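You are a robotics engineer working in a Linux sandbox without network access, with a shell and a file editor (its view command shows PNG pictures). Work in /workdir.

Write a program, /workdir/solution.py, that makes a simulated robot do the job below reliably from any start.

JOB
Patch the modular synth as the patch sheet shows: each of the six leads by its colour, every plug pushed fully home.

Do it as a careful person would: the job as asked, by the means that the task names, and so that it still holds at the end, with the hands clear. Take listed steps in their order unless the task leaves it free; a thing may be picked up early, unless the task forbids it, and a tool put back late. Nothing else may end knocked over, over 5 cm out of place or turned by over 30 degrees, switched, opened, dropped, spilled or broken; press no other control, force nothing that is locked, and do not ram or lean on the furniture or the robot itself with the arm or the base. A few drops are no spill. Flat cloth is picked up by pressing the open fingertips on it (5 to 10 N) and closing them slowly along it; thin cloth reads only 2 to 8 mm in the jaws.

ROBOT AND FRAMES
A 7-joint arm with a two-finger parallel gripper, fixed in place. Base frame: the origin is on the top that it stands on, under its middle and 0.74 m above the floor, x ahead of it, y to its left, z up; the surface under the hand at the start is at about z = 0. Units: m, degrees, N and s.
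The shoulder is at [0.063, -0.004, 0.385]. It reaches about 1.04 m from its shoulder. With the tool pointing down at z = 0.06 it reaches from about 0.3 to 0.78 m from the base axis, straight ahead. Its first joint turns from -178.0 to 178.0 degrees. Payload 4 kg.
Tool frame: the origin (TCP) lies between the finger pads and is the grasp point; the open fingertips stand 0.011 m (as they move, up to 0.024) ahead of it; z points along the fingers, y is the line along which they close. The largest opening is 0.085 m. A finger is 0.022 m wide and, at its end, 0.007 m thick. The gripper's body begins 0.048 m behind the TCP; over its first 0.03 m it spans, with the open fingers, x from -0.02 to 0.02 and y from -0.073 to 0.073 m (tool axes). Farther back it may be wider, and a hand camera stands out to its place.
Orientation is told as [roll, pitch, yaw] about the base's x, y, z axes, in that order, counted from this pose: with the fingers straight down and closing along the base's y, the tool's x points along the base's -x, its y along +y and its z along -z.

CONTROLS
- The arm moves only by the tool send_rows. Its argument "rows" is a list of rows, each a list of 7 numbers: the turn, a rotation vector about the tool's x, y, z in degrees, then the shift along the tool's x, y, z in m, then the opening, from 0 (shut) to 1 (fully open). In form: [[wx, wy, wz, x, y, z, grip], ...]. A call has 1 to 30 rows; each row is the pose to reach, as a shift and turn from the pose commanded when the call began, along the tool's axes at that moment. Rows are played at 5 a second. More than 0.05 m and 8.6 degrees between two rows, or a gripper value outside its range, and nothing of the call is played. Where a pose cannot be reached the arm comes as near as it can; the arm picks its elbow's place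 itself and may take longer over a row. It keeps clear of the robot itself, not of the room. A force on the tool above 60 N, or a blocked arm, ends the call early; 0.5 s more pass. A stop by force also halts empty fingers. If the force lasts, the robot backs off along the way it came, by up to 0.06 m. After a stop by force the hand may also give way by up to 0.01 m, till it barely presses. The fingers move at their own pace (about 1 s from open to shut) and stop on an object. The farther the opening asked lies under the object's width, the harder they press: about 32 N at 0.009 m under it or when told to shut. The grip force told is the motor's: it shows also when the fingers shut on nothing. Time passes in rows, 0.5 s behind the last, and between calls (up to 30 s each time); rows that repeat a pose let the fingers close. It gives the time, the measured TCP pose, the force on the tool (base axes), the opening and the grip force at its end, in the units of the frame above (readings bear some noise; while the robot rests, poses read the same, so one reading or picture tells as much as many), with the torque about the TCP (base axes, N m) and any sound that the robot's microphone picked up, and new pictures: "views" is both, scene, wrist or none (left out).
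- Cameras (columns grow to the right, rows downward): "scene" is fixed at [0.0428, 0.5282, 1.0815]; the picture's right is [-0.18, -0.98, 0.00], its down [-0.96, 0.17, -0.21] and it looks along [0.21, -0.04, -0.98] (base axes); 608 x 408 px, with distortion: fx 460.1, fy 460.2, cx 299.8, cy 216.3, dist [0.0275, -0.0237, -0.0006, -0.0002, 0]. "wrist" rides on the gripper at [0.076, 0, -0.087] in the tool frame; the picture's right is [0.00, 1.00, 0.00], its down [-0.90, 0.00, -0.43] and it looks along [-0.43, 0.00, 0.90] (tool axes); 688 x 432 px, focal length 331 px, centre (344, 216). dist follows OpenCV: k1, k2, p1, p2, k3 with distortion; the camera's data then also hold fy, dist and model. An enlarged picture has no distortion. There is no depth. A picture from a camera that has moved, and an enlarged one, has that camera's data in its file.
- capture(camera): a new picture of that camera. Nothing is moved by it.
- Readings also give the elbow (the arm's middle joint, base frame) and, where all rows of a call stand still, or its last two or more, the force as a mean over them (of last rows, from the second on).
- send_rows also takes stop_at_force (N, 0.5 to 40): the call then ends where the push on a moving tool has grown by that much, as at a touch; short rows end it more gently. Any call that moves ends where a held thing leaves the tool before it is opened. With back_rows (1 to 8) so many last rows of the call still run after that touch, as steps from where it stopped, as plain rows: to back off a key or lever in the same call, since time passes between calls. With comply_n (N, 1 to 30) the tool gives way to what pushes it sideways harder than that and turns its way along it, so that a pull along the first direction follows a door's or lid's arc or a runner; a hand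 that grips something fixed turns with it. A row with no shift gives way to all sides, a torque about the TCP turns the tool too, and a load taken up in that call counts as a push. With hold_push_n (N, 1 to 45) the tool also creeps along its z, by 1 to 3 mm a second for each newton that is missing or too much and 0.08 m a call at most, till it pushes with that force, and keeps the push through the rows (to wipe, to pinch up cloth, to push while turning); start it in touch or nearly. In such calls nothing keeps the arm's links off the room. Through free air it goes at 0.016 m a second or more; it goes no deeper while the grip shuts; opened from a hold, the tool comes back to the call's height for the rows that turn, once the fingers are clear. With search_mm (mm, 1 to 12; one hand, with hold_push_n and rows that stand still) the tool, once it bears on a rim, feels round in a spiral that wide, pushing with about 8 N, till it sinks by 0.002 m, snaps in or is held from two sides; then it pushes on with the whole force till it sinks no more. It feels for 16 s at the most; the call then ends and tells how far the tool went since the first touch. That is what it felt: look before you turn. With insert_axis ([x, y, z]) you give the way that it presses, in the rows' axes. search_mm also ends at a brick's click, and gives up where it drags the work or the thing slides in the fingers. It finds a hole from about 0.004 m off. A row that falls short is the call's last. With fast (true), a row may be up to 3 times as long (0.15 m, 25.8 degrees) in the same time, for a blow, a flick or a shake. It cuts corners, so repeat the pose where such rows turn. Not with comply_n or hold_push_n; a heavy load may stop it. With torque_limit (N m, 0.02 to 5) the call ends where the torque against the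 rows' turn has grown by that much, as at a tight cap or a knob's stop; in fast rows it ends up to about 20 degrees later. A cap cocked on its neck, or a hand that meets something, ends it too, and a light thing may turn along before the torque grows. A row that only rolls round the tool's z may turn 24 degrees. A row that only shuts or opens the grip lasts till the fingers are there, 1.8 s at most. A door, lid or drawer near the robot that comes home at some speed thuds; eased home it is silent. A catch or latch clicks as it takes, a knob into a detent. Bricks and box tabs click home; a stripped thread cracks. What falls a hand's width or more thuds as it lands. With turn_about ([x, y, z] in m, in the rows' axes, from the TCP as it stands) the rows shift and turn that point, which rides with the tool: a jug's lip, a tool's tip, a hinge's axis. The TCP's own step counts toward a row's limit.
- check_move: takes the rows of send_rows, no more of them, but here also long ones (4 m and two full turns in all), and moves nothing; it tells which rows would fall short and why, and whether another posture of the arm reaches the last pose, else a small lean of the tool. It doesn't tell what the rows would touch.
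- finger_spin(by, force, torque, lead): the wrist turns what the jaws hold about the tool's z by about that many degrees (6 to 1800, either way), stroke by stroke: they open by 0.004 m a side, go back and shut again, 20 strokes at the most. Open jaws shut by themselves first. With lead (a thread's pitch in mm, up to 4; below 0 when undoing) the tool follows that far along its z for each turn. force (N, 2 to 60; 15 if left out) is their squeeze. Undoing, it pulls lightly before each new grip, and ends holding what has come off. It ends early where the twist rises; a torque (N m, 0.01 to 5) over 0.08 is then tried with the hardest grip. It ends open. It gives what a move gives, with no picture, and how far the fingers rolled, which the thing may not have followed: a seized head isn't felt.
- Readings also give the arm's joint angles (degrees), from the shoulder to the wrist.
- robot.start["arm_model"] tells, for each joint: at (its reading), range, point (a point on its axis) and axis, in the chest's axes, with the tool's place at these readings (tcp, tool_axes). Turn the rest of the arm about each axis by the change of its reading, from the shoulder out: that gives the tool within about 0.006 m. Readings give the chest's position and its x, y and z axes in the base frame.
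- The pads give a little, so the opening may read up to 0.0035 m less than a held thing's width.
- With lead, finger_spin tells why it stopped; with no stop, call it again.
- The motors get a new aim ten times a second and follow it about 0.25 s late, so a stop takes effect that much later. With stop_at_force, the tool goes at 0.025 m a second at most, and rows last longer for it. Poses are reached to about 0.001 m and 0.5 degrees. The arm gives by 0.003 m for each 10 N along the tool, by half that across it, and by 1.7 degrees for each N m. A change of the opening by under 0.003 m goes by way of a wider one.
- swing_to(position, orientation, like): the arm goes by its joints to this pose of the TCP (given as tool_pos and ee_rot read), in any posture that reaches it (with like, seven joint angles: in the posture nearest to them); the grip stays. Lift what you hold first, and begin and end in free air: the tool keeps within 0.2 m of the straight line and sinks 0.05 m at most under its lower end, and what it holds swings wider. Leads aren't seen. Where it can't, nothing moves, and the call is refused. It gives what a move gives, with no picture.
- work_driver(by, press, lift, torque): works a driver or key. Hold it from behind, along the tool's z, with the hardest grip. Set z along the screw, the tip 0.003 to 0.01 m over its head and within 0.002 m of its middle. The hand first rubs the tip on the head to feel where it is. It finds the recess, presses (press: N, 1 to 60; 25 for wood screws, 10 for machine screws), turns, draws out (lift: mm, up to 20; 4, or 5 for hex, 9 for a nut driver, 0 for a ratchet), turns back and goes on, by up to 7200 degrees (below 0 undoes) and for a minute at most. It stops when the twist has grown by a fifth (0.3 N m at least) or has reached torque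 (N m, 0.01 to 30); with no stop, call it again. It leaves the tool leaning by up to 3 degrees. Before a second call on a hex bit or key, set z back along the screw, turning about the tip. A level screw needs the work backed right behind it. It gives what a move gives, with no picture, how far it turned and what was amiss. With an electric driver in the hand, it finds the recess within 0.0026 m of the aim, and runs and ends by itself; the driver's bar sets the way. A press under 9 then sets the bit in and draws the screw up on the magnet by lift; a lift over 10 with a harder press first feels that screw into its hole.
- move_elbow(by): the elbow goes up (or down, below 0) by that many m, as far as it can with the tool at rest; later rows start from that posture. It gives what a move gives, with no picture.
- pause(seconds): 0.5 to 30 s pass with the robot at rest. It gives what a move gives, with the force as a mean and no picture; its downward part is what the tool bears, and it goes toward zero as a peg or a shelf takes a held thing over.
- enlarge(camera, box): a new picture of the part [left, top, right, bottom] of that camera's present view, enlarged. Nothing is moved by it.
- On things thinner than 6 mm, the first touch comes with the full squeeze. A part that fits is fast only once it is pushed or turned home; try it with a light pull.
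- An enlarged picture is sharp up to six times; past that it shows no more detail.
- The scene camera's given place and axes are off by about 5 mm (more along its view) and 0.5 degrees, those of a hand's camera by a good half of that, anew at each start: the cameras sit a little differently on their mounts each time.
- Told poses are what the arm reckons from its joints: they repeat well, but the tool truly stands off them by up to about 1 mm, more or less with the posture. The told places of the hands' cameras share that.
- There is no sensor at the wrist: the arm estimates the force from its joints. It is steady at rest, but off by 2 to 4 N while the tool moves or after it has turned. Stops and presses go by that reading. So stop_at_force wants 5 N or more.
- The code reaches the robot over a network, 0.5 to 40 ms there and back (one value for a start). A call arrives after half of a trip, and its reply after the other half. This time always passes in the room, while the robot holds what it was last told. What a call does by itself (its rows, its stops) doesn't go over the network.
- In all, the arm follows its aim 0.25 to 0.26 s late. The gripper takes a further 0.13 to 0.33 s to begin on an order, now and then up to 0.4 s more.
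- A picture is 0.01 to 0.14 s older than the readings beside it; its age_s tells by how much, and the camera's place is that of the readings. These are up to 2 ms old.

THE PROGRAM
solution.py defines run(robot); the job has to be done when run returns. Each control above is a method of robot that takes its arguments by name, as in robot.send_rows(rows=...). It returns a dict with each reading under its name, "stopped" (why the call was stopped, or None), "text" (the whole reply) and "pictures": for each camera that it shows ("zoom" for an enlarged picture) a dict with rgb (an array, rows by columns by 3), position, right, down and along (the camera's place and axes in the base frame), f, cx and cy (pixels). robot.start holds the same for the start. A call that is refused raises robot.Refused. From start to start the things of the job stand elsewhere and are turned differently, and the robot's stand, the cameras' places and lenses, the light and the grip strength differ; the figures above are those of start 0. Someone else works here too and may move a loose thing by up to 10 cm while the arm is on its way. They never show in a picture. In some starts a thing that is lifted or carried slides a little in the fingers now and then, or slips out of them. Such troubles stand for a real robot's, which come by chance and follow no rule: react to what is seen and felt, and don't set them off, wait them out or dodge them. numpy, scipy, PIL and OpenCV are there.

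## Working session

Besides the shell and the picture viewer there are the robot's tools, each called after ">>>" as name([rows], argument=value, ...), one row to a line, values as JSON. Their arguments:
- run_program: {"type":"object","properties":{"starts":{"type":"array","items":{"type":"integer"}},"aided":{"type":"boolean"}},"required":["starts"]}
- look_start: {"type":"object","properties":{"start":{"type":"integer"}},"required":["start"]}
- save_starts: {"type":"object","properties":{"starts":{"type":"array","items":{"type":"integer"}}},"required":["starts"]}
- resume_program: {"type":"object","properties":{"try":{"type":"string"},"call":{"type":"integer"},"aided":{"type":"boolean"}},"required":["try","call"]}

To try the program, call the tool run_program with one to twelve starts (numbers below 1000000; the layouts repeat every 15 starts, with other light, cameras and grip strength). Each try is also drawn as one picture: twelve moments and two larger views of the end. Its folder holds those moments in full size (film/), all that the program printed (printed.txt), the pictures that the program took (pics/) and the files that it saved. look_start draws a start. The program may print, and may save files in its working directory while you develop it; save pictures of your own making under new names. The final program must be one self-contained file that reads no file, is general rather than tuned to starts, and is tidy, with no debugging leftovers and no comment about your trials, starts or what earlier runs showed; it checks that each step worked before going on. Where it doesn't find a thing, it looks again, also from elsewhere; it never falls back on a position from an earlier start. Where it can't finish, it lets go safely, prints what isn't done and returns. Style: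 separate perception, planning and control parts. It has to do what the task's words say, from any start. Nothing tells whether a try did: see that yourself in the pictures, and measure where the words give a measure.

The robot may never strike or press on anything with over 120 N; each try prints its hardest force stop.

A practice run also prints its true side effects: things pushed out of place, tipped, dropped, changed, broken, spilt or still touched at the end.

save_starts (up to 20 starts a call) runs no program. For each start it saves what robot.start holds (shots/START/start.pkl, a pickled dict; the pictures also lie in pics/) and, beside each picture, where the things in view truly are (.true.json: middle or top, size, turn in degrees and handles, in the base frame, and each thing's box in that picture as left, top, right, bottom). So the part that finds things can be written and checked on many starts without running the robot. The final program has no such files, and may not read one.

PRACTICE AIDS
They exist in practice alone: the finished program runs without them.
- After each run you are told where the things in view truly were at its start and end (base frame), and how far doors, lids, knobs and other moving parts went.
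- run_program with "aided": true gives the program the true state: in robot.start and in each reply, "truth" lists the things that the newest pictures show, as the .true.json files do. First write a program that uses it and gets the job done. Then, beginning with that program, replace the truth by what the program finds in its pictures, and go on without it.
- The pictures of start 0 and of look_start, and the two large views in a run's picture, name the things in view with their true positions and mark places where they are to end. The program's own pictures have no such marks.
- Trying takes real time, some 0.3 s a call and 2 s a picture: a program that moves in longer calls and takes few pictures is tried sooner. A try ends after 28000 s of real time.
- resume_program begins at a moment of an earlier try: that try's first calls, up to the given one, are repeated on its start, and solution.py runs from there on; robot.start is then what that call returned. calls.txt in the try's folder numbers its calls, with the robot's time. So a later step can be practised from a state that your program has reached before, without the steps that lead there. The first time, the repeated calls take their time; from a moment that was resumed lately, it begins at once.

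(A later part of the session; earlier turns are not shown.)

View /workdir/tmp/m.png

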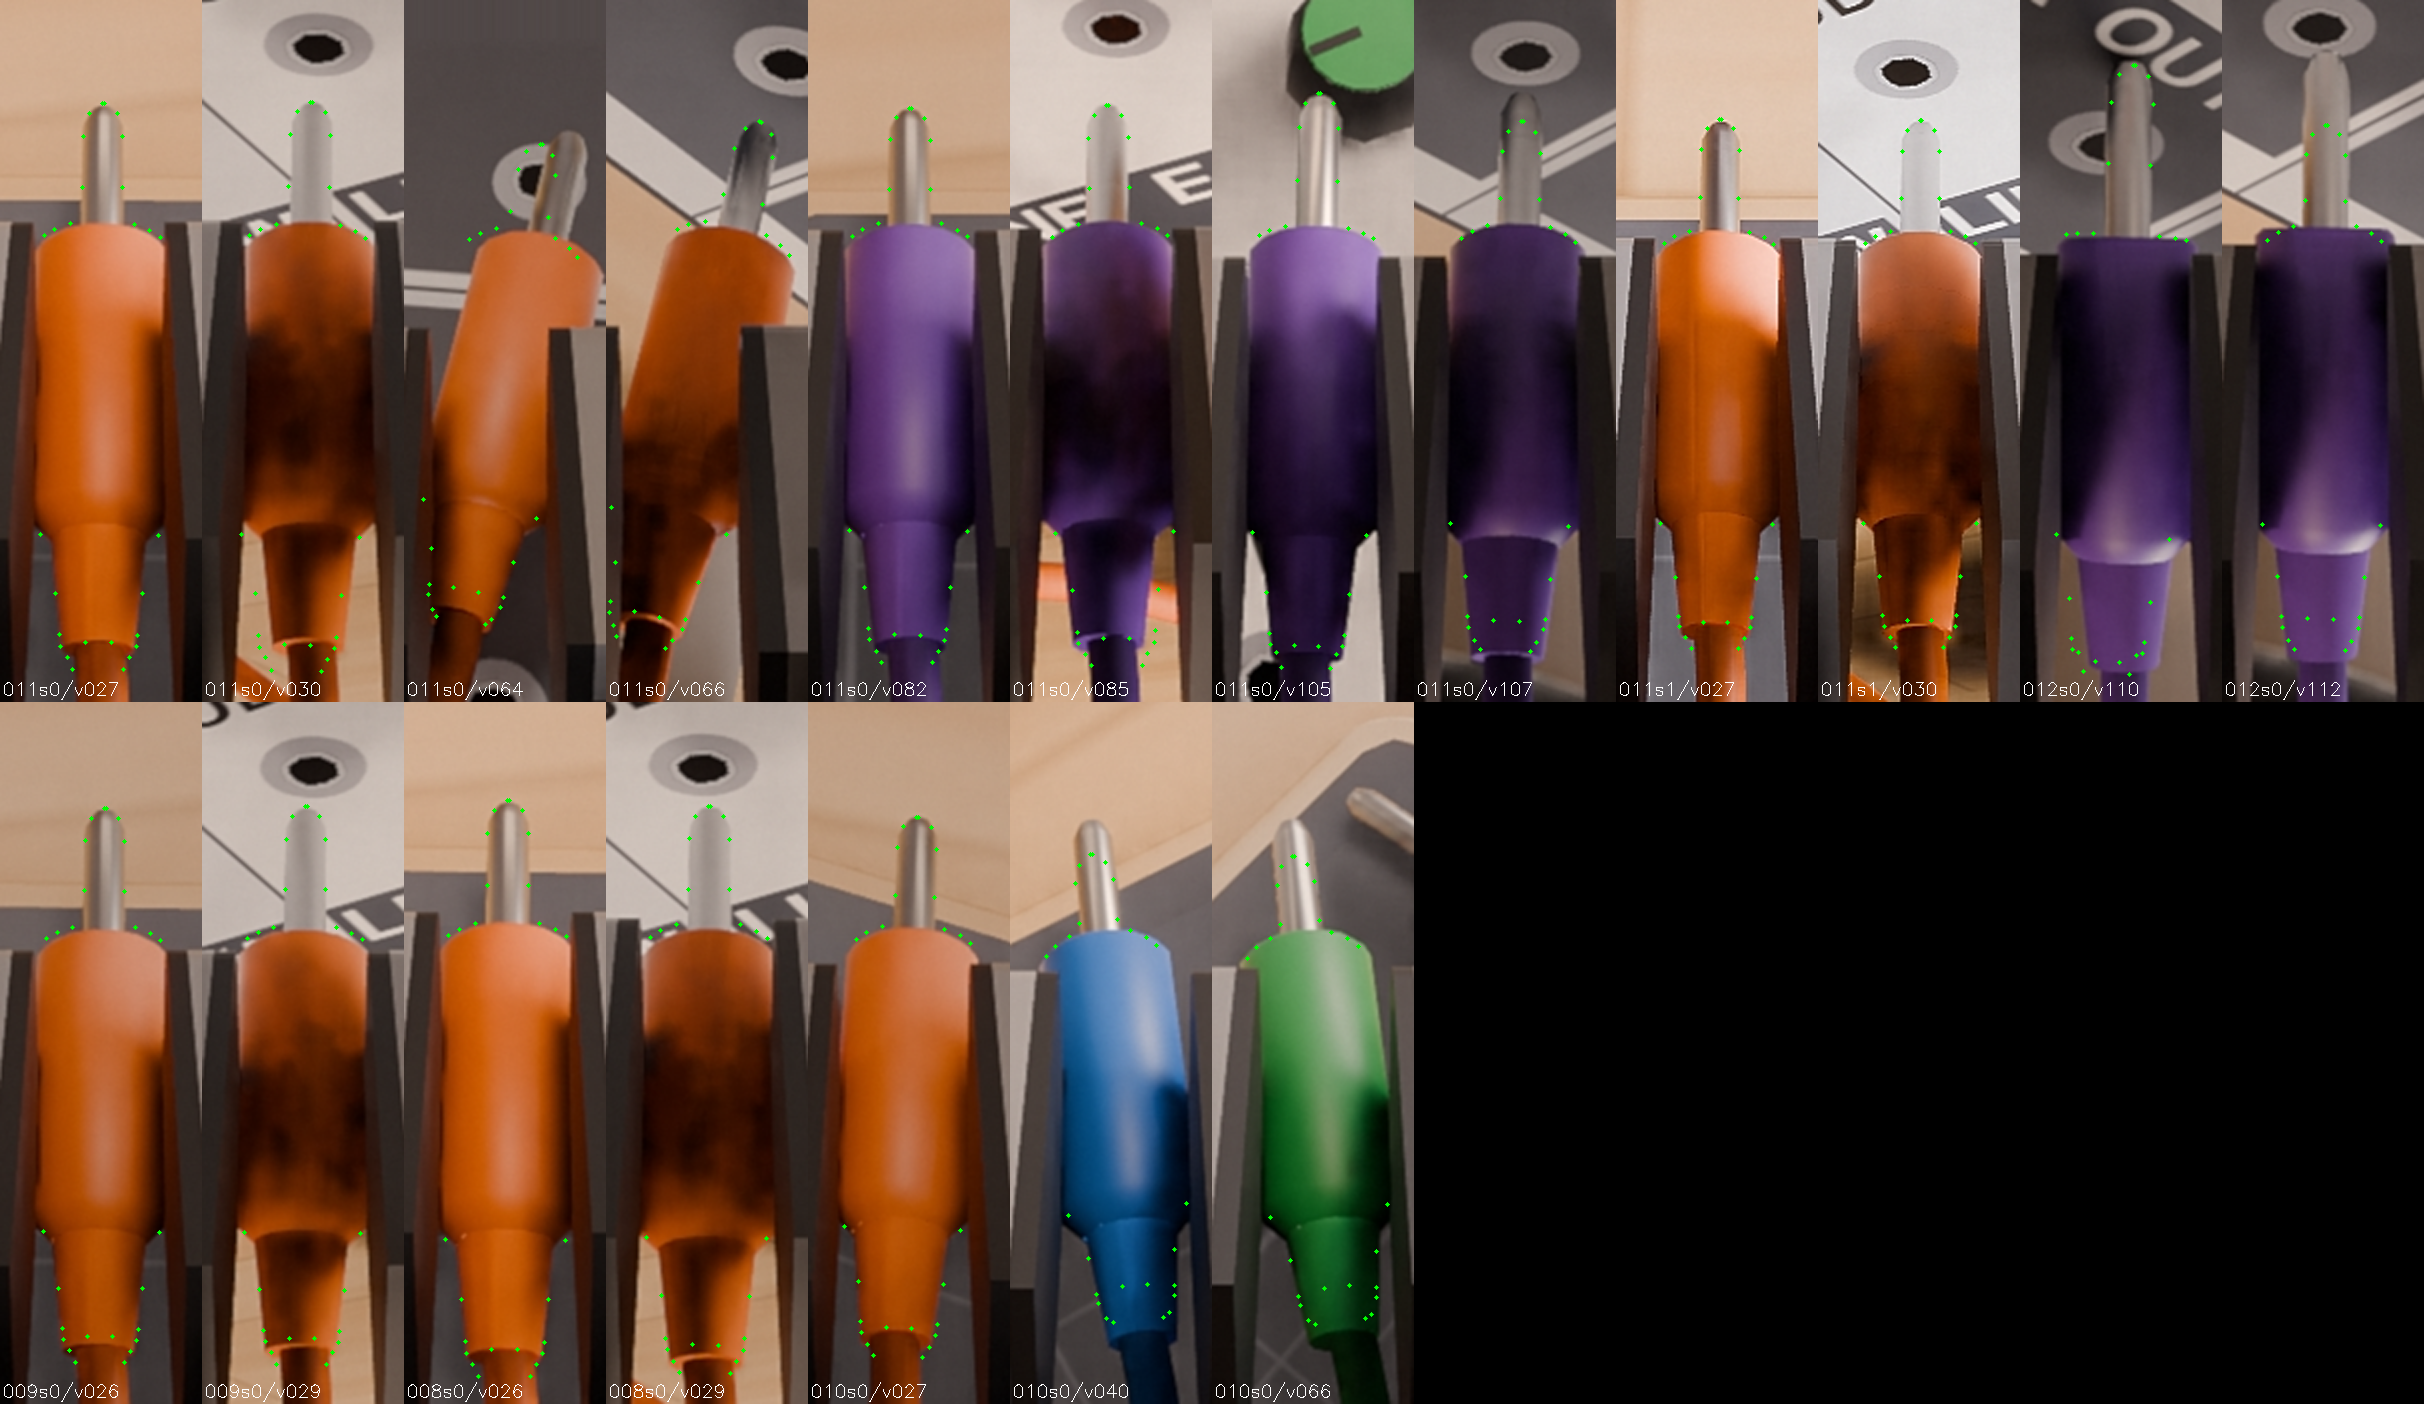

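```bash
cd /workdir && ls src dev && wc -l src/*.py && cat src/a_head.py src/b_see.py
```

```text
dev:
base.py
e1.py
e2.py
e3.py
e4.py
e5.py
e6.py
e7.py
e8.py
e9.py
geo.py
kin.py
lay.pkl
lib.py
log.py
mont.py
t_col.py
t_f.py
t_find.py
t_hand.py
t_map.py
t_p.py
t_plan.py
t_pol.py
t_prof.py
t_syn.py

src:
a_head.py
b_see.py
c_colour.py
d_plug.py
m_plan.py
n_path.py
o_transfer.py
r_ctl.py
t_job.py
  141 src/a_head.py
  179 src/b_see.py
   98 src/c_colour.py
  166 src/d_plug.py
  248 src/m_plan.py
   16 src/n_path.py
  218 src/o_transfer.py
   89 src/r_ctl.py
  168 src/t_job.py
 1323 total
"""Patches the modular synth as its patch sheet shows.

The plugs lie flat and the jacks face up, so each plug is gripped with the hand slanted along it,
turned upright and pushed home.  The file has four parts: perception, planning, control, and the job.
Lengths are in metres and angles in radians unless a name says otherwise.
"""
import copy
import itertools
from dataclasses import dataclass

import cv2
import numpy as np
from scipy.optimize import least_squares
from scipy.spatial.transform import Rotation

MM = 0.001
DEG = np.pi / 180
UP = np.array([0.0, 0.0, 1.0])

# Hue of each lead, in degrees.
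HUES = {"yellow": 41.0, "green": 128.0, "red": 2.0, "blue": 212.0, "orange": 21.0, "purple": 268.0}

# A plug, along its axis from the front face of its body; the pin points the positive way.
PIN_LENGTH, PIN_RADIUS = 14 * MM, 1.75 * MM
BODY_LENGTH, BODY_RADIUS = 23 * MM, 5.5 * MM
SLEEVE_END, SLEEVE_RADIUS = 32 * MM, 3.1 * MM
CABLE_LENGTH = 222 * MM

# The synth's frame: origin on the panel at the first output jack, u along the rows, v to the back.
JACK_PITCH, ROW_PITCH, COLUMNS = 28 * MM, 40 * MM, 10
OUTPUTS, INPUTS = 0, 1
JACKS = [(row, column) for row in (OUTPUTS, INPUTS) for column in range(COLUMNS)]
HOLE_RADIUS, NUT_RADIUS = 2.3 * MM, 4.75 * MM
PANEL_U, PANEL_V, PANEL_HEIGHT = (-14 * MM, 266 * MM), (-26 * MM, 134 * MM), 56 * MM
BAND_V = (-19 * MM, 17.5 * MM)
KNOB_V, KNOB_RADIUS, KNOB_HEIGHT = 90 * MM, 9 * MM, 17 * MM
CHEEK_WIDTH, CHEEK_HEIGHT = 10 * MM, 4 * MM
TRAY_RIM, TRAY_HEIGHT = 20 * MM, 8 * MM

# The hand, in the tool frame.
TOOL_DOWN = np.diag([-1.0, 1.0, -1.0])
FULL_OPENING = 85 * MM
PICK_OPENING, RELEASE_OPENING = 22 * MM, 17 * MM
JAW_AXIS = np.array([0.0, 1.0, 0.0])
PAD_CORNER = np.array([-11 * MM, 0.0, 24 * MM])


def unit(v):
    v = np.asarray(v, float)
    return v / np.maximum(np.linalg.norm(v, axis=-1, keepdims=True), 1e-12)


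def turn(rotvec):
    return Rotation.from_rotvec(rotvec).as_matrix()


def rotvec_of(matrix):
    return Rotation.from_matrix(matrix).as_rotvec()


def heading(azimuth, elevation=0.0):
    """Unit vector(s) with the given azimuth and elevation."""
    azimuth, elevation = np.broadcast_arrays(azimuth, elevation)
    flat = np.cos(elevation)
    return np.stack([flat * np.cos(azimuth), flat * np.sin(azimuth), np.sin(elevation)], -1)


def azimuth_of(v):
    return np.arctan2(v[..., 1], v[..., 0])


def wrapped(angle):
    return (angle + np.pi) % (2 * np.pi) - np.pi


def distance(a, b):
    return np.linalg.norm(np.asarray(a) - b, axis=-1)


def segment_gap(points, a, b):
    """Distances from points to the segment from a to b."""
    along = np.clip(((points - a) * (b - a)).sum(-1) / np.maximum(((b - a) ** 2).sum(-1), 1e-12), 0, 1)
    return distance(points, a + along[..., None] * (b - a))


@dataclass
class Pose:
    """A frame: its origin p and its axes (the columns of R) in the base frame."""
    p: np.ndarray
    R: np.ndarray

    def to_base(self, points):
        return np.asarray(points) @ self.R.T + self.p

    def to_local(self, points):
        return (np.asarray(points) - self.p) @ self.R

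    def shifted(self, by):
        return Pose(self.p + by, self.R)

    def toward(self, other, share):
        return Pose(self.p + share * (other.p - self.p), self.R @ turn(share * rotvec_of(self.R.T @ other.R)))

    def angle_to(self, other):
        return np.linalg.norm(rotvec_of(self.R.T @ other.R))


@dataclass
class Plug:
    """The middle of a plug's front face, the direction of its pin, and how well the pictures show it."""
    face: np.ndarray
    axis: np.ndarray
    score: float = 0.0

    def point(self, along):
        return self.face + np.multiply.outer(along, self.axis)

    @property
    def middle(self):
        return self.point(-BODY_LENGTH / 2)

    @property
    def tail(self):
        return self.point(-SLEEVE_END)

    def seen_from(self, frame):
        return Plug(frame.to_local(self.face), self.axis @ frame.R, self.score)

    def carried_by(self, frame):
        return Plug(frame.to_base(self.face), frame.R @ self.axis, self.score)


def jack_place(jack):
    """A jack (row, column) in the synth's frame."""
    return np.array([jack[1] * JACK_PITCH, jack[0] * ROW_PITCH, 0.0])


class Setback(Exception):
    """A step did not work out."""


# ----------------------------------------------------------------------------------------------------
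# Perception
# ----------------------------------------------------------------------------------------------------

class View:
    """A picture with its camera; `mount` (a turn and a shift) corrects the camera's told place."""

    def __init__(self, picture, mount=np.zeros(6)):
        self.rgb = np.asarray(picture["rgb"], np.float32) / 255
        axes = np.column_stack([picture["right"], picture["down"], picture["along"]])
        self.told = Pose(np.array(picture["position"], float), Rotation.from_matrix(axes).as_matrix())
        self.focal = np.array([picture["f"], picture.get("fy", picture["f"])])
        self.centre = np.array([picture["cx"], picture["cy"]]) - 0.5
        self.radial = np.asarray(picture.get("dist", np.zeros(2)), float)[:2]
        self.visible = np.ones(self.rgb.shape[:2], np.float32)
        self.remount(mount)

    def remount(self, mount):
        self.camera = Pose(self.told.to_base(mount[3:]), self.told.R @ turn(mount[:3]))

    def mask_fingers(self, tool, opening):
        """Marks the part of a wrist picture that the hand hides."""
        hidden = np.zeros(self.visible.shape, np.uint8)
        inner = opening / 2
        blocks = [((-12 * MM, 12 * MM), (side * inner, side * (inner + 15 * MM)), (-20 * MM, 25 * MM))
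                  for side in (-1, 1)]
        blocks.append(((-0.1, 15 * MM), (-0.07, 0.07), (-0.05, -19 * MM)))
        for block in blocks:
            corners = self.project(tool.to_base(list(itertools.product(*block))))
            cv2.fillConvexPoly(hidden, cv2.convexHull(corners.astype(np.int32)), 1)
        self.visible = 1 - cv2.dilate(hidden, np.ones((3, 3))).astype(np.float32)

    def project(self, points):
        local = self.camera.to_local(points)
        flat = local[..., :2] / np.maximum(local[..., 2:], 1e-3)
        if self.radial.any():
            r2 = np.minimum((flat ** 2).sum(-1, keepdims=True), 1.5)
            flat = flat * (1 + self.radial[0] * r2 + self.radial[1] * r2 ** 2)
        return flat * self.focal + self.centre

    def ray(self, pixel):
        flat = (np.asarray(pixel) - self.centre) / self.focal
        return unit(np.concatenate([flat, np.ones_like(flat[..., :1])], -1) @ self.camera.R.T)

    def sample(self, image, points):
        """The values of `image` (as large as this view) at a 2-D array of points in space."""
        pixels = np.clip(self.project(points), -9, 9999).astype(np.float32)
        return cv2.remap(image, pixels, None, cv2.INTER_LINEAR)


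def plane_grid(frame, u_range, v_range, step):
    """Points on the xy plane of a frame; rows of the result run along its y."""
    u, v = np.meshgrid(np.arange(u_range[0], u_range[1] + step / 2, step),
                       np.arange(v_range[0], v_range[1] + step / 2, step))
    return frame.to_base(np.stack([u, v, np.zeros_like(u)], -1))


def peak_of(scores):
    """The column and row of an array's maximum, to a fraction of a cell, and the maximum."""
    row, column = np.unravel_index(np.argmax(scores), scores.shape)
    place = np.array([column, row], float)
    for k, line in enumerate((scores[row, max(column - 1, 0):column + 2], scores[max(row - 1, 0):row + 2, column])):
        if len(line) == 3:
            place[k] += 0.5 * (line[2] - line[0]) / max(2 * line[1] - line[0] - line[2], 1e-9)
    return place, scores[row, column]


def panel_brightness(u, v):
    """Roughly how bright the synth looks from above."""
    on_panel = (u > PANEL_U[0]) & (u < PANEL_U[1]) & (v > PANEL_V[0]) & (v < PANEL_V[1])
    from_column = np.abs((u + JACK_PITCH / 2) % JACK_PITCH - JACK_PITCH / 2)
    from_module = np.abs((u - PANEL_U[0]) % (2 * JACK_PITCH) - JACK_PITCH)
    band = (v > BAND_V[0]) & (v < BAND_V[1]) & (from_module < JACK_PITCH - 1.5 * MM)
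    dark = (band & (np.hypot(from_column, v) > NUT_RADIUS)) | (np.hypot(from_column, v - KNOB_V) < KNOB_RADIUS)
    holes = np.hypot(from_column, np.abs(v - ROW_PITCH / 2) - ROW_PITCH / 2) < HOLE_RADIUS + 1 * MM
    return np.where(on_panel & ~dark & ~holes, 1.0, 0.3).astype(np.float32)


def detail_of(image, fine, coarse):
    return cv2.GaussianBlur(image, (0, 0), fine) - cv2.GaussianBlur(image, (0, 0), coarse)


def correlation(image, model, mask):
    """Normalised correlation of a masked model at every place of an image."""
    model = (model - model[mask > 0].mean()) * mask
    total = cv2.filter2D(image, -1, mask)
    spread = cv2.filter2D(image * image, -1, mask) - total ** 2 / mask.sum() + mask.sum() * 0.02 ** 2
    return cv2.filter2D(image, -1, model) / np.sqrt(spread * (model ** 2).sum())


def spot_synth(view, near=None):
    """The synth's rough frame from one view, and the quality of the match (up to 1).

    It is sought all over the table, or more finely round the frame `near`.
    """
    middle = np.array([np.mean(PANEL_U), np.mean(PANEL_V), 0.0])
    if near is None:
        step, yaws = 2.5 * MM, np.arange(0, 360, 4) * DEG
        points = plane_grid(Pose(PANEL_HEIGHT * UP, np.eye(3)), (-0.2, 0.9), (-0.85, 0.85), step)
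    else:
        step, yaws = 1 * MM, azimuth_of(near.R[:, 0]) + np.arange(-4, 4.1, 0.5) * DEG
        points = plane_grid(Pose(near.to_base(middle), np.eye(3)), (-0.21, 0.21), (-0.21, 0.21), step)
    seen = cv2.erode(view.sample(view.visible, points), np.ones((7, 7)))
    top = detail_of(view.sample(view.rgb[..., 2].copy(), points), 1.4, 12 * MM / step)
    top = (top * seen)[::2, ::2]
    patch = plane_grid(Pose(np.zeros(3), np.eye(3)), (-0.18, 0.18), (-0.18, 0.18), step)
    reach = np.array([np.ptp(PANEL_U), np.ptp(PANEL_V)]) / 2 + 3 * MM
    allowed = view.sample(view.visible, points)[::2, ::2]
    if near is not None:
        allowed = distance(points[::2, ::2], near.to_base(middle)) < 0.9 * JACK_PITCH
    best = (None, -1.0)
    for yaw in yaws:
        axes = turn(yaw * UP)
        local = patch @ axes
        model = panel_brightness(local[..., 0] + middle[0], local[..., 1] + middle[1])
        mask = (np.abs(local[::2, ::2, :2]) < reach).all(-1).astype(np.float32)
        match = correlation(top, detail_of(model, 1.4, 12 * MM / step)[::2, ::2], mask) * allowed
        cell = np.unravel_index(np.argmax(match), match.shape)
        if match[cell] > best[1]:
            best = (Pose(points[::2, ::2][cell] - axes @ middle, axes), float(match[cell]))
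    return best


def find_jack(view, synth, jack, within):
    """Where on the panel's plane a jack shows, at most `within` from its place; None if it is not clear.

    Glare can turn a hole bright, so only the roundness of the edges of hole and nut counts.
    """
    step = 0.25 * MM
    half = within + NUT_RADIUS + 1 * MM
    frame = Pose(synth.to_base(jack_place(jack)), synth.R)
    points = plane_grid(frame, (-half, half), (-half, half), step)
    pixel = distance(frame.p, view.camera.p) / view.focal[0]
    grey = cv2.GaussianBlur(view.sample(view.rgb, points).mean(-1), (0, 0), max(1.0, 0.5 * pixel / step))
    slope = np.stack(np.gradient(grey)[::-1], -1) * view.sample(view.visible, points)[..., None]
    slope /= np.linalg.norm(slope, axis=-1, keepdims=True) + 0.004
    size = int(round((NUT_RADIUS + 1 * MM) / step))
    offset = np.stack(np.meshgrid(*[np.arange(-size, size + 1) * step] * 2), -1)
    roundness = 0
    for radius in (HOLE_RADIUS, NUT_RADIUS):
        ring = np.exp(-0.5 * ((np.linalg.norm(offset, axis=-1) - radius) / (0.3 * MM)) ** 2)
        kernel = unit(offset) * (ring / ring.sum())[..., None]
        roundness += sum(cv2.filter2D(slope[..., k], -1, kernel[..., k]) for k in range(2)) ** 2 / 2
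    place, quality = peak_of(np.sqrt(roundness[size:-size, size:-size]))
    shift = (place + size) * step - half
    if quality < 0.45 or np.abs(shift).max() > within - step:
        return None
    return frame.to_base([*shift, 0.0])


def fit_synth(views, rough):
    """Fits the synth's frame and the hand camera's mount to the jacks in several views.

    Returns the frame, the mount and the typical miss in pixels; None if too few jacks show.
    """
    sightings = []
    for view in views:
        near, _ = spot_synth(view, rough)
        found = {jack: find_jack(view, near, jack, 7 * MM) for jack in JACKS}
        found = {jack: place for jack, place in found.items() if place is not None}
        if len(found) >= 8:
            sightings.append((view, np.array([jack_place(j) for j in found]), view.project(list(found.values()))))
    if len(sightings) < 3:
        return None

    def frame_of(x):
        return Pose(x[:3], turn(x[3] * UP))

    def misses(x):
        parts = []
        for view, places, pixels in sightings:
            view.remount(x[4:])
            parts.append((view.project(frame_of(x).to_base(places)) - pixels).ravel())
        return np.concatenate(parts + [x[4:7] / (0.4 * DEG), x[7:] / (3 * MM)])

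    fit = least_squares(misses, np.r_[rough.p, azimuth_of(rough.R[:, 0]), np.zeros(6)], loss="soft_l1", x_scale=MM)
    return frame_of(fit.x), fit.x[4:], float(np.median(np.abs(fit.fun)))
```

```bash
cd /workdir && cat src/c_colour.py src/d_plug.py
```

```text
def colour_map(view, colour):
    """How strongly each pixel shows a lead's colour, from 0 to 1."""
    rgb = cv2.GaussianBlur(view.rgb, (0, 0), 0.7)
    hue, saturation, value = cv2.split(cv2.cvtColor(rgb, cv2.COLOR_RGB2HSV))
    burnt = np.clip((rgb[..., 0] - 0.95) / 0.04, 0, 1) * (hue < 70)  # a clipped red channel raises warm hues
    off = (hue * (1 - 0.17 * burnt) - HUES[colour] + 180) % 360 - 180
    others = (np.array([h for name, h in HUES.items() if name != colour]) - HUES[colour]) % 360
    leeway = np.where(off > 0, min(others.min(), 70), min(360 - others.max(), 70)) * 0.5
    return (saturation * value / (value + 0.06) * np.exp(-np.abs(off / leeway) ** 3)).astype(np.float32)


def colour_dots(view, colour):
    """The pixels at the middles of the compact patches of a colour."""
    strength = colour_map(view, colour) * view.visible
    strength = cv2.morphologyEx(strength, cv2.MORPH_OPEN, cv2.getStructuringElement(cv2.MORPH_ELLIPSE, (5, 5)))
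    strength = cv2.morphologyEx(strength, cv2.MORPH_TOPHAT, np.ones((25, 25)))
    patches = (strength > 0.15) & (strength > 0.6 * cv2.dilate(strength, np.ones((15, 15))))
    _, _, stats, middles = cv2.connectedComponentsWithStats(patches.astype(np.uint8))
    width, height, area = stats[1:, 2:].T
    return middles[1:][(area > 20) & (area < 600) & (area > 0.35 * np.maximum(width, height) ** 2)]


def crossings(first, first_pixels, second, second_pixels, within):
    """The points where lines of sight of two views pass within a distance of each other."""
    a, b = first.ray(first_pixels)[:, None], second.ray(second_pixels)[None]
    base = second.camera.p - first.camera.p
    cosine = (a * b).sum(-1)
    on_a = first.camera.p + a * ((a @ base - cosine * (b @ base)) / (1 - cosine ** 2))[..., None]
    on_b = second.camera.p + b * ((cosine * (a @ base) - b @ base) / (1 - cosine ** 2))[..., None]
    ahead = ((on_a - first.camera.p) * a).sum(-1) > 0.1
    return ((on_a + on_b) / 2)[ahead & (distance(on_a, on_b) < within)]


def dot_rows(dots):
    """Level rows that hold one dot of each colour; `dots` lists the points of each colour."""
    rows = {}
    for one, other in itertools.combinations(dots, 2):
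        for a, b in itertools.product(one, other):
            if not 0.1 < distance(a, b) < 0.5 or abs(a[2] - b[2]) > 0.06 * distance(a, b):
                continue
            gaps = [segment_gap(points, a, b) for points in dots]
            if max(gap.min() for gap in gaps) < 6 * MM:
                picks = tuple(int(np.argmin(gap)) for gap in gaps)
                rows[picks] = np.array([points[k] for points, k in zip(dots, picks)])
    return list(rows.values())


@dataclass
class Sheet:
    """The patch sheet: its frame (like the synth's), its jack pitch, and each colour's two jacks."""
    frame: Pose
    pitch: float
    patch: dict


def read_sheet(first, second):
    """Reads the patch sheet from two views, by the coloured dots on its two rows of jacks; else None."""
    dots = [crossings(first, colour_dots(first, c), second, colour_dots(second, c), 9 * MM) for c in HUES]
    dots = [points[(points[:, 2] > 0.03) & (points[:, 2] < 0.35)] for points in dots]
    if min(map(len, dots)) < 2:
        return None
    for lower, upper in itertools.permutations(dot_rows(dots), 2):
        if 0.02 < upper[:, 2].mean() - lower[:, 2].mean() < 0.09:
            sheet = sheet_from_rows(lower, upper, (first, second))
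            if sheet:
                return sheet
    return None


def sheet_from_rows(lower, upper, views):
    """Lays the jack grid over two rows of dots; the outputs' dark band tells where its columns begin."""
    along = np.linalg.svd(np.vstack([lower - lower.mean(0), upper - upper.mean(0)]))[2][0]
    rise = upper.mean(0) - lower.mean(0)
    rise -= along * (rise @ along)
    along = along * np.sign(np.cross(along, rise) @ (views[0].camera.p - lower[0]))
    axes = np.column_stack([along, unit(rise), np.cross(along, unit(rise))])
    places = (np.vstack([lower, upper]) - lower.mean(0)) @ along
    for span in range(len(HUES) - 1, COLUMNS):
        pitch = np.ptp(places) / span
        steps = (places - places.min()) / pitch
        if np.abs(steps - steps.round()).max() < 0.2:
            break
    else:
        return None
    best = (0.0, None, None)
    for first_column in range(COLUMNS - span):
        frame = Pose(lower.mean(0) + along * (places.min() - first_column * pitch), axes)
        probes = frame.to_base([[[column * pitch, v * pitch, 0] for column in range(COLUMNS)] for v in (-0.35, -0.85)])
        shades = [view.sample(view.rgb, probes).mean(-1) for view in views]
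        contrast = np.max([1 - band / (paper + 0.01) for band, paper in shades], axis=0).min()
        best = max(best, (contrast, frame, first_column), key=lambda option: option[0])
    contrast, frame, first_column = best
    columns = (steps.round().astype(int) + (first_column or 0)).reshape(2, -1).tolist()
    if contrast < 0.15 or min(len(set(row)) for row in columns) < len(HUES):
        return None
    return Sheet(frame, pitch, {c: ((OUTPUTS, out), (INPUTS, into)) for c, out, into in zip(HUES, *columns)})


def outline_part(part, along, radius, angle=0.0, forward=0.0):
    """Mirrored pairs of points on a plug's outline, given in mm and degrees.

    The angle goes round the axis from the side to the front; `forward` is the share of the outward direction
    that lies along the axis.
    """
    part, along, radius, angle, forward = np.broadcast_arrays(part, np.atleast_1d(along), radius, angle, forward)
    return np.vstack([np.column_stack([part + (part == 0) * mirrored, along * MM, radius * MM,
                                       np.abs(180 * mirrored - angle) * DEG if mirrored else angle * DEG, forward])
                      for mirrored in (0, 1)])


# Parts: 0 and 1 the body's sides, 2 its face, 3 its shoulders, 4 the sleeve, 5 the sleeve's end, 6 the pin.
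COLOURED_OUTLINE = np.vstack([
    outline_part(0, [-2.5, -7, -11.5, -16, -20.5], 5.5), outline_part(2, -0.1, 5.4, [45, 62], 1.0),
    outline_part(3, -23.3, 4.6, -15, -0.7), outline_part(4, [-28, -31], [3.15, 2.8])])
WHOLE_OUTLINE = np.vstack([
    COLOURED_OUTLINE, outline_part(2, -0.1, 5.4, 30, 1.0), outline_part(5, [-31.8, -33.4], [2.7, 1.8]),
    outline_part(5, -32.2, 2.65, [-32, 70], -1.0), outline_part(6, [6, 11], 1.7), outline_part(6, 13.3, 1.2, 0, 0.5),
    outline_part(6, 14, 0.5, 80, 1.0)])
HELD_OUTLINE = WHOLE_OUTLINE[WHOLE_OUTLINE[:, 0] >= 2]


def outline_points(table, faces, axes, eye):
    """Where the outline points of plugs lie as seen from `eye`, and the directions across and along the outline."""
    _, along, radius, angle, forward = table.T
    sight = unit(faces - eye)
    side = unit(np.cross(axes, sight))
    front = np.cross(side, axes) * -np.sign((sight * axes).sum(-1, keepdims=True))
    offsets = np.column_stack([along, radius * np.cos(angle), radius * np.sin(angle)]) @ np.stack([axes, side, front], 1)
    sideways = np.sqrt(1 - forward ** 2) * np.sign(np.cos(angle))
    flat = np.stack([side, np.cross(sight, side)], 1)
    return faces[:, None] + offsets, np.column_stack([sideways, forward]) @ flat, np.column_stack([-forward, sideways]) @ flat


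def varied(plug, amounts, shifts=np.eye(3) * 3 * MM, turns=np.eye(3) * 12 * DEG):
    """Faces and axes of a plug that is shifted and turned about its middle; each row of amounts weighs the ways."""
    axes = turn(amounts[:, len(shifts):] @ turns) @ plug.axis
    return plug.middle + amounts[:, :len(shifts)] @ shifts + axes * BODY_LENGTH / 2, axes


class PlugFinder:
    """Finds the plugs of one colour by laying a plug's outline over the edges in several views."""

    WEIGHTS = np.array([0.27, 0.27, 0.2, 0.1, 0.16])
    HELD_WEIGHTS = np.array([0.0, 0.0, 0.8, 0.0, 0.2])

    def __init__(self, views, colour):
        self.views = views
        self.maps = [np.dstack([colour_map(view, colour), view.visible]) for view in views]
        self.shades = [np.dstack([cv2.GaussianBlur(np.sqrt(view.rgb), (0, 0), 0.8), view.visible]) for view in views]
        self.random = np.random.default_rng(0)

    def colour_drop(self, faces, axes, reach, part_weights=WEIGHTS):
        """For each plug pose, the colour's drop across its outline: a geometric mean over parts and views."""
        parts = (COLOURED_OUTLINE[:, :1] == np.arange(len(part_weights))).astype(np.float32)
        total, count = 0.0, 0.0
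        for view, strength in zip(self.views, self.maps):
            points, outward, _ = outline_points(COLOURED_OUTLINE, faces, axes, view.camera.p)
            inside, outside = (view.sample(strength, points + way * reach * outward) for way in (-1, 1))
            seen = inside[..., 1] * outside[..., 1]
            drop = (np.clip(inside[..., 0] - outside[..., 0], -0.1, 0.4) * seen) @ parts / (seen @ parts + 1e-3)
            broadside = np.linalg.norm(np.cross(axes, unit(faces - view.camera.p)), axis=1, keepdims=True)
            weights = part_weights * (seen @ parts) / parts.sum(0)
            total = total + (weights * np.log(np.maximum(drop, 0) * np.minimum(broadside / 0.7, 1) + 0.02)).sum(1)
            count = count + weights.sum(1)
        needed = 0.8 * min(len(self.views), 2)
        return np.exp((total + np.maximum(needed - count, 0) * np.log(0.02)) / np.maximum(count, needed)) - 0.02

    def edge_share(self, faces, axes, reach, table=WHOLE_OUTLINE):
        """For each plug pose, the share of its outline along which the pictures have an edge."""
        total, count = 0.0, 0.0
        for view, shades in zip(self.views, self.shades):
            points, *directions = outline_points(table, faces, axes, view.camera.p)
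            step = max(reach, distance(faces[0], view.camera.p) / view.focal[0])
            a, b, c, d = (view.sample(shades, points + way * step * direction) for direction in directions for way in (-1, 1))
            across, along, seen = distance(a[..., :3], b[..., :3]), distance(c[..., :3], d[..., :3]), a[..., 3] * b[..., 3]
            total = total + (np.maximum(across - along, 0) / (across + along + 0.04) * seen).mean(1)
            count = count + seen.mean(1)
        return total / np.maximum(count, 0.8 * min(len(self.views), 2))

    def likeness(self, faces, axes, reach):
        return self.edge_share(faces, axes, reach) * (np.maximum(self.colour_drop(faces, axes, 1.2 * MM), 0) / 0.4) ** 0.4

    def climb(self, rate, mean, spread, reaches):
        """Improves a vector of amounts by sampling; `rate` takes an array of such vectors and a reach."""
        spread = np.eye(len(mean)) * spread ** 2
        for reach in reaches:
            trials = self.random.multivariate_normal(mean, spread, 160)
            best = trials[np.argsort(-rate(trials, reach))[:20]]
            spread = 0.25 * spread + 0.75 * (best - mean).T @ (best - mean) / len(best)
            mean = best.mean(0)
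        return mean

    def fit(self, guess, measure, spread, reaches):
        amounts = self.climb(lambda trials, reach: measure(*varied(guess, trials), reach), np.zeros(6), spread, reaches)
        faces, axes = varied(guess, amounts[None])
        return Plug(faces[0], axes[0], float(measure(faces, axes, reaches[-1])[0]))

    def refine(self, guess):
        """The best fit to the colour near a guess."""
        return self.fit(guess, self.colour_drop, 0.8, np.linspace(2.2, 0.9, 9) * MM)

    def polish(self, plug):
        """Fits a refined plug to the very edges."""
        return self.fit(plug, self.likeness, 0.45, np.maximum(np.linspace(0.8, 0.0, 14), 0.25) * MM)

    def in_hand(self, guess, jaw_axis):
        """The plug between the jaws.  One view hardly shows its distance, so that stays as guessed."""
        above = unit(np.cross(jaw_axis, guess.axis))
        ways = np.array([guess.axis * 4, jaw_axis * 0.8]) * MM, np.array([above * 5, jaw_axis * 8]) * DEG

        def rate(trials, reach):
            faces, axes = varied(guess, trials, *ways)
            colour = np.maximum(self.colour_drop(faces, axes, 0.8 * MM, self.HELD_WEIGHTS), 0) + 0.01
            return self.edge_share(faces, axes, reach, HELD_OUTLINE) * (colour / 0.4) ** 0.25 - 0.004 * (trials ** 2).sum(1)

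        trials = self.random.normal(size=(20000, 4)) * 1.2
        starts = trials[np.argsort(-rate(trials, 0.4 * MM))[:8]]
        ends = np.array([self.climb(rate, start, 0.3, np.linspace(0.4, 0.2, 8) * MM) for start in starts])
        scores = rate(ends, 0.2 * MM)
        faces, axes = varied(guess, ends[[np.argmax(scores)]], *ways)
        return Plug(faces[0], axes[0], float(scores.max()))

    def lumps(self, centre, half, heights, is_free):
        """Free points where all views that see them show a lump of the colour as thick as a plug, the best first."""
        step, layers, grids = 2 * MM, [], []
        for z in heights:
            grids.append(plane_grid(Pose(np.r_[centre[:2], z], np.eye(3)), (-half, half), (-half, half), step))
            tops = np.array([view.sample(strength, grids[-1]) for view, strength in zip(self.views, self.maps)])
            thick = [cv2.morphologyEx(top[..., 0].copy(), cv2.MORPH_OPEN, np.ones((3, 3))) for top in tops]
            lumpy, seen = np.array([detail_of(top, 1.5, 4.0) for top in thick]), tops[..., 1] > 0.5
            layers.append(np.where(seen, lumpy, 1.0).min(0) * (seen.sum(0) >= min(len(self.views), 2)))
        layers, grids = np.array(layers), np.array(grids)
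        peaks = (layers > 0.02) & (layers == [cv2.dilate(layer, np.ones((5, 5))) for layer in layers])
        points = grids[peaks][np.argsort(-layers[peaks])]
        found = []
        for point in points[is_free(points)]:
            if len(found) < 30 and (not found or distance(found, point).min() > 7 * MM):
                found.append(point)
        return found

    def search(self, centre, half, is_free, heights=np.arange(6, 110, 4) * MM):
        """The plugs in a square round `centre`, the clearest first; `is_free` tells at which points one can be."""
        guesses = []
        for point in self.lumps(centre, half, heights, is_free):
            for dips in ((-10, 15), (-30, 90)):
                axes = heading(self.random.uniform(0, 2 * np.pi, 400), -self.random.uniform(*dips, 400) * DEG)
                faces = point + self.random.uniform(4, 19, (400, 1)) * MM * axes + self.random.normal(0, 1.2 * MM, (400, 3))
                scores = self.colour_drop(faces, axes, 2.6 * MM)
                guesses.append(Plug(faces[np.argmax(scores)], axes[np.argmax(scores)], scores.max()))
        fits = [self.refine(guess) for guess in clearest(guesses)[:12]]
        fits += [self.refine(Plug(fit.point(-BODY_LENGTH), -fit.axis)) for fit in clearest(fits)[:4]]
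        fits = [self.polish(fit) for fit in clearest(fits)[:8]]
        plugs = []
        for fit in clearest(fits):
            if is_free(fit.point(np.array([-4, -12, -20]) * MM)).all() and all(
                    distance(fit.middle, plug.middle) > 15 * MM for plug in plugs):
                plugs.append(fit)
        return plugs


def clearest(plugs):
    return sorted(plugs, key=lambda plug: -plug.score)
```

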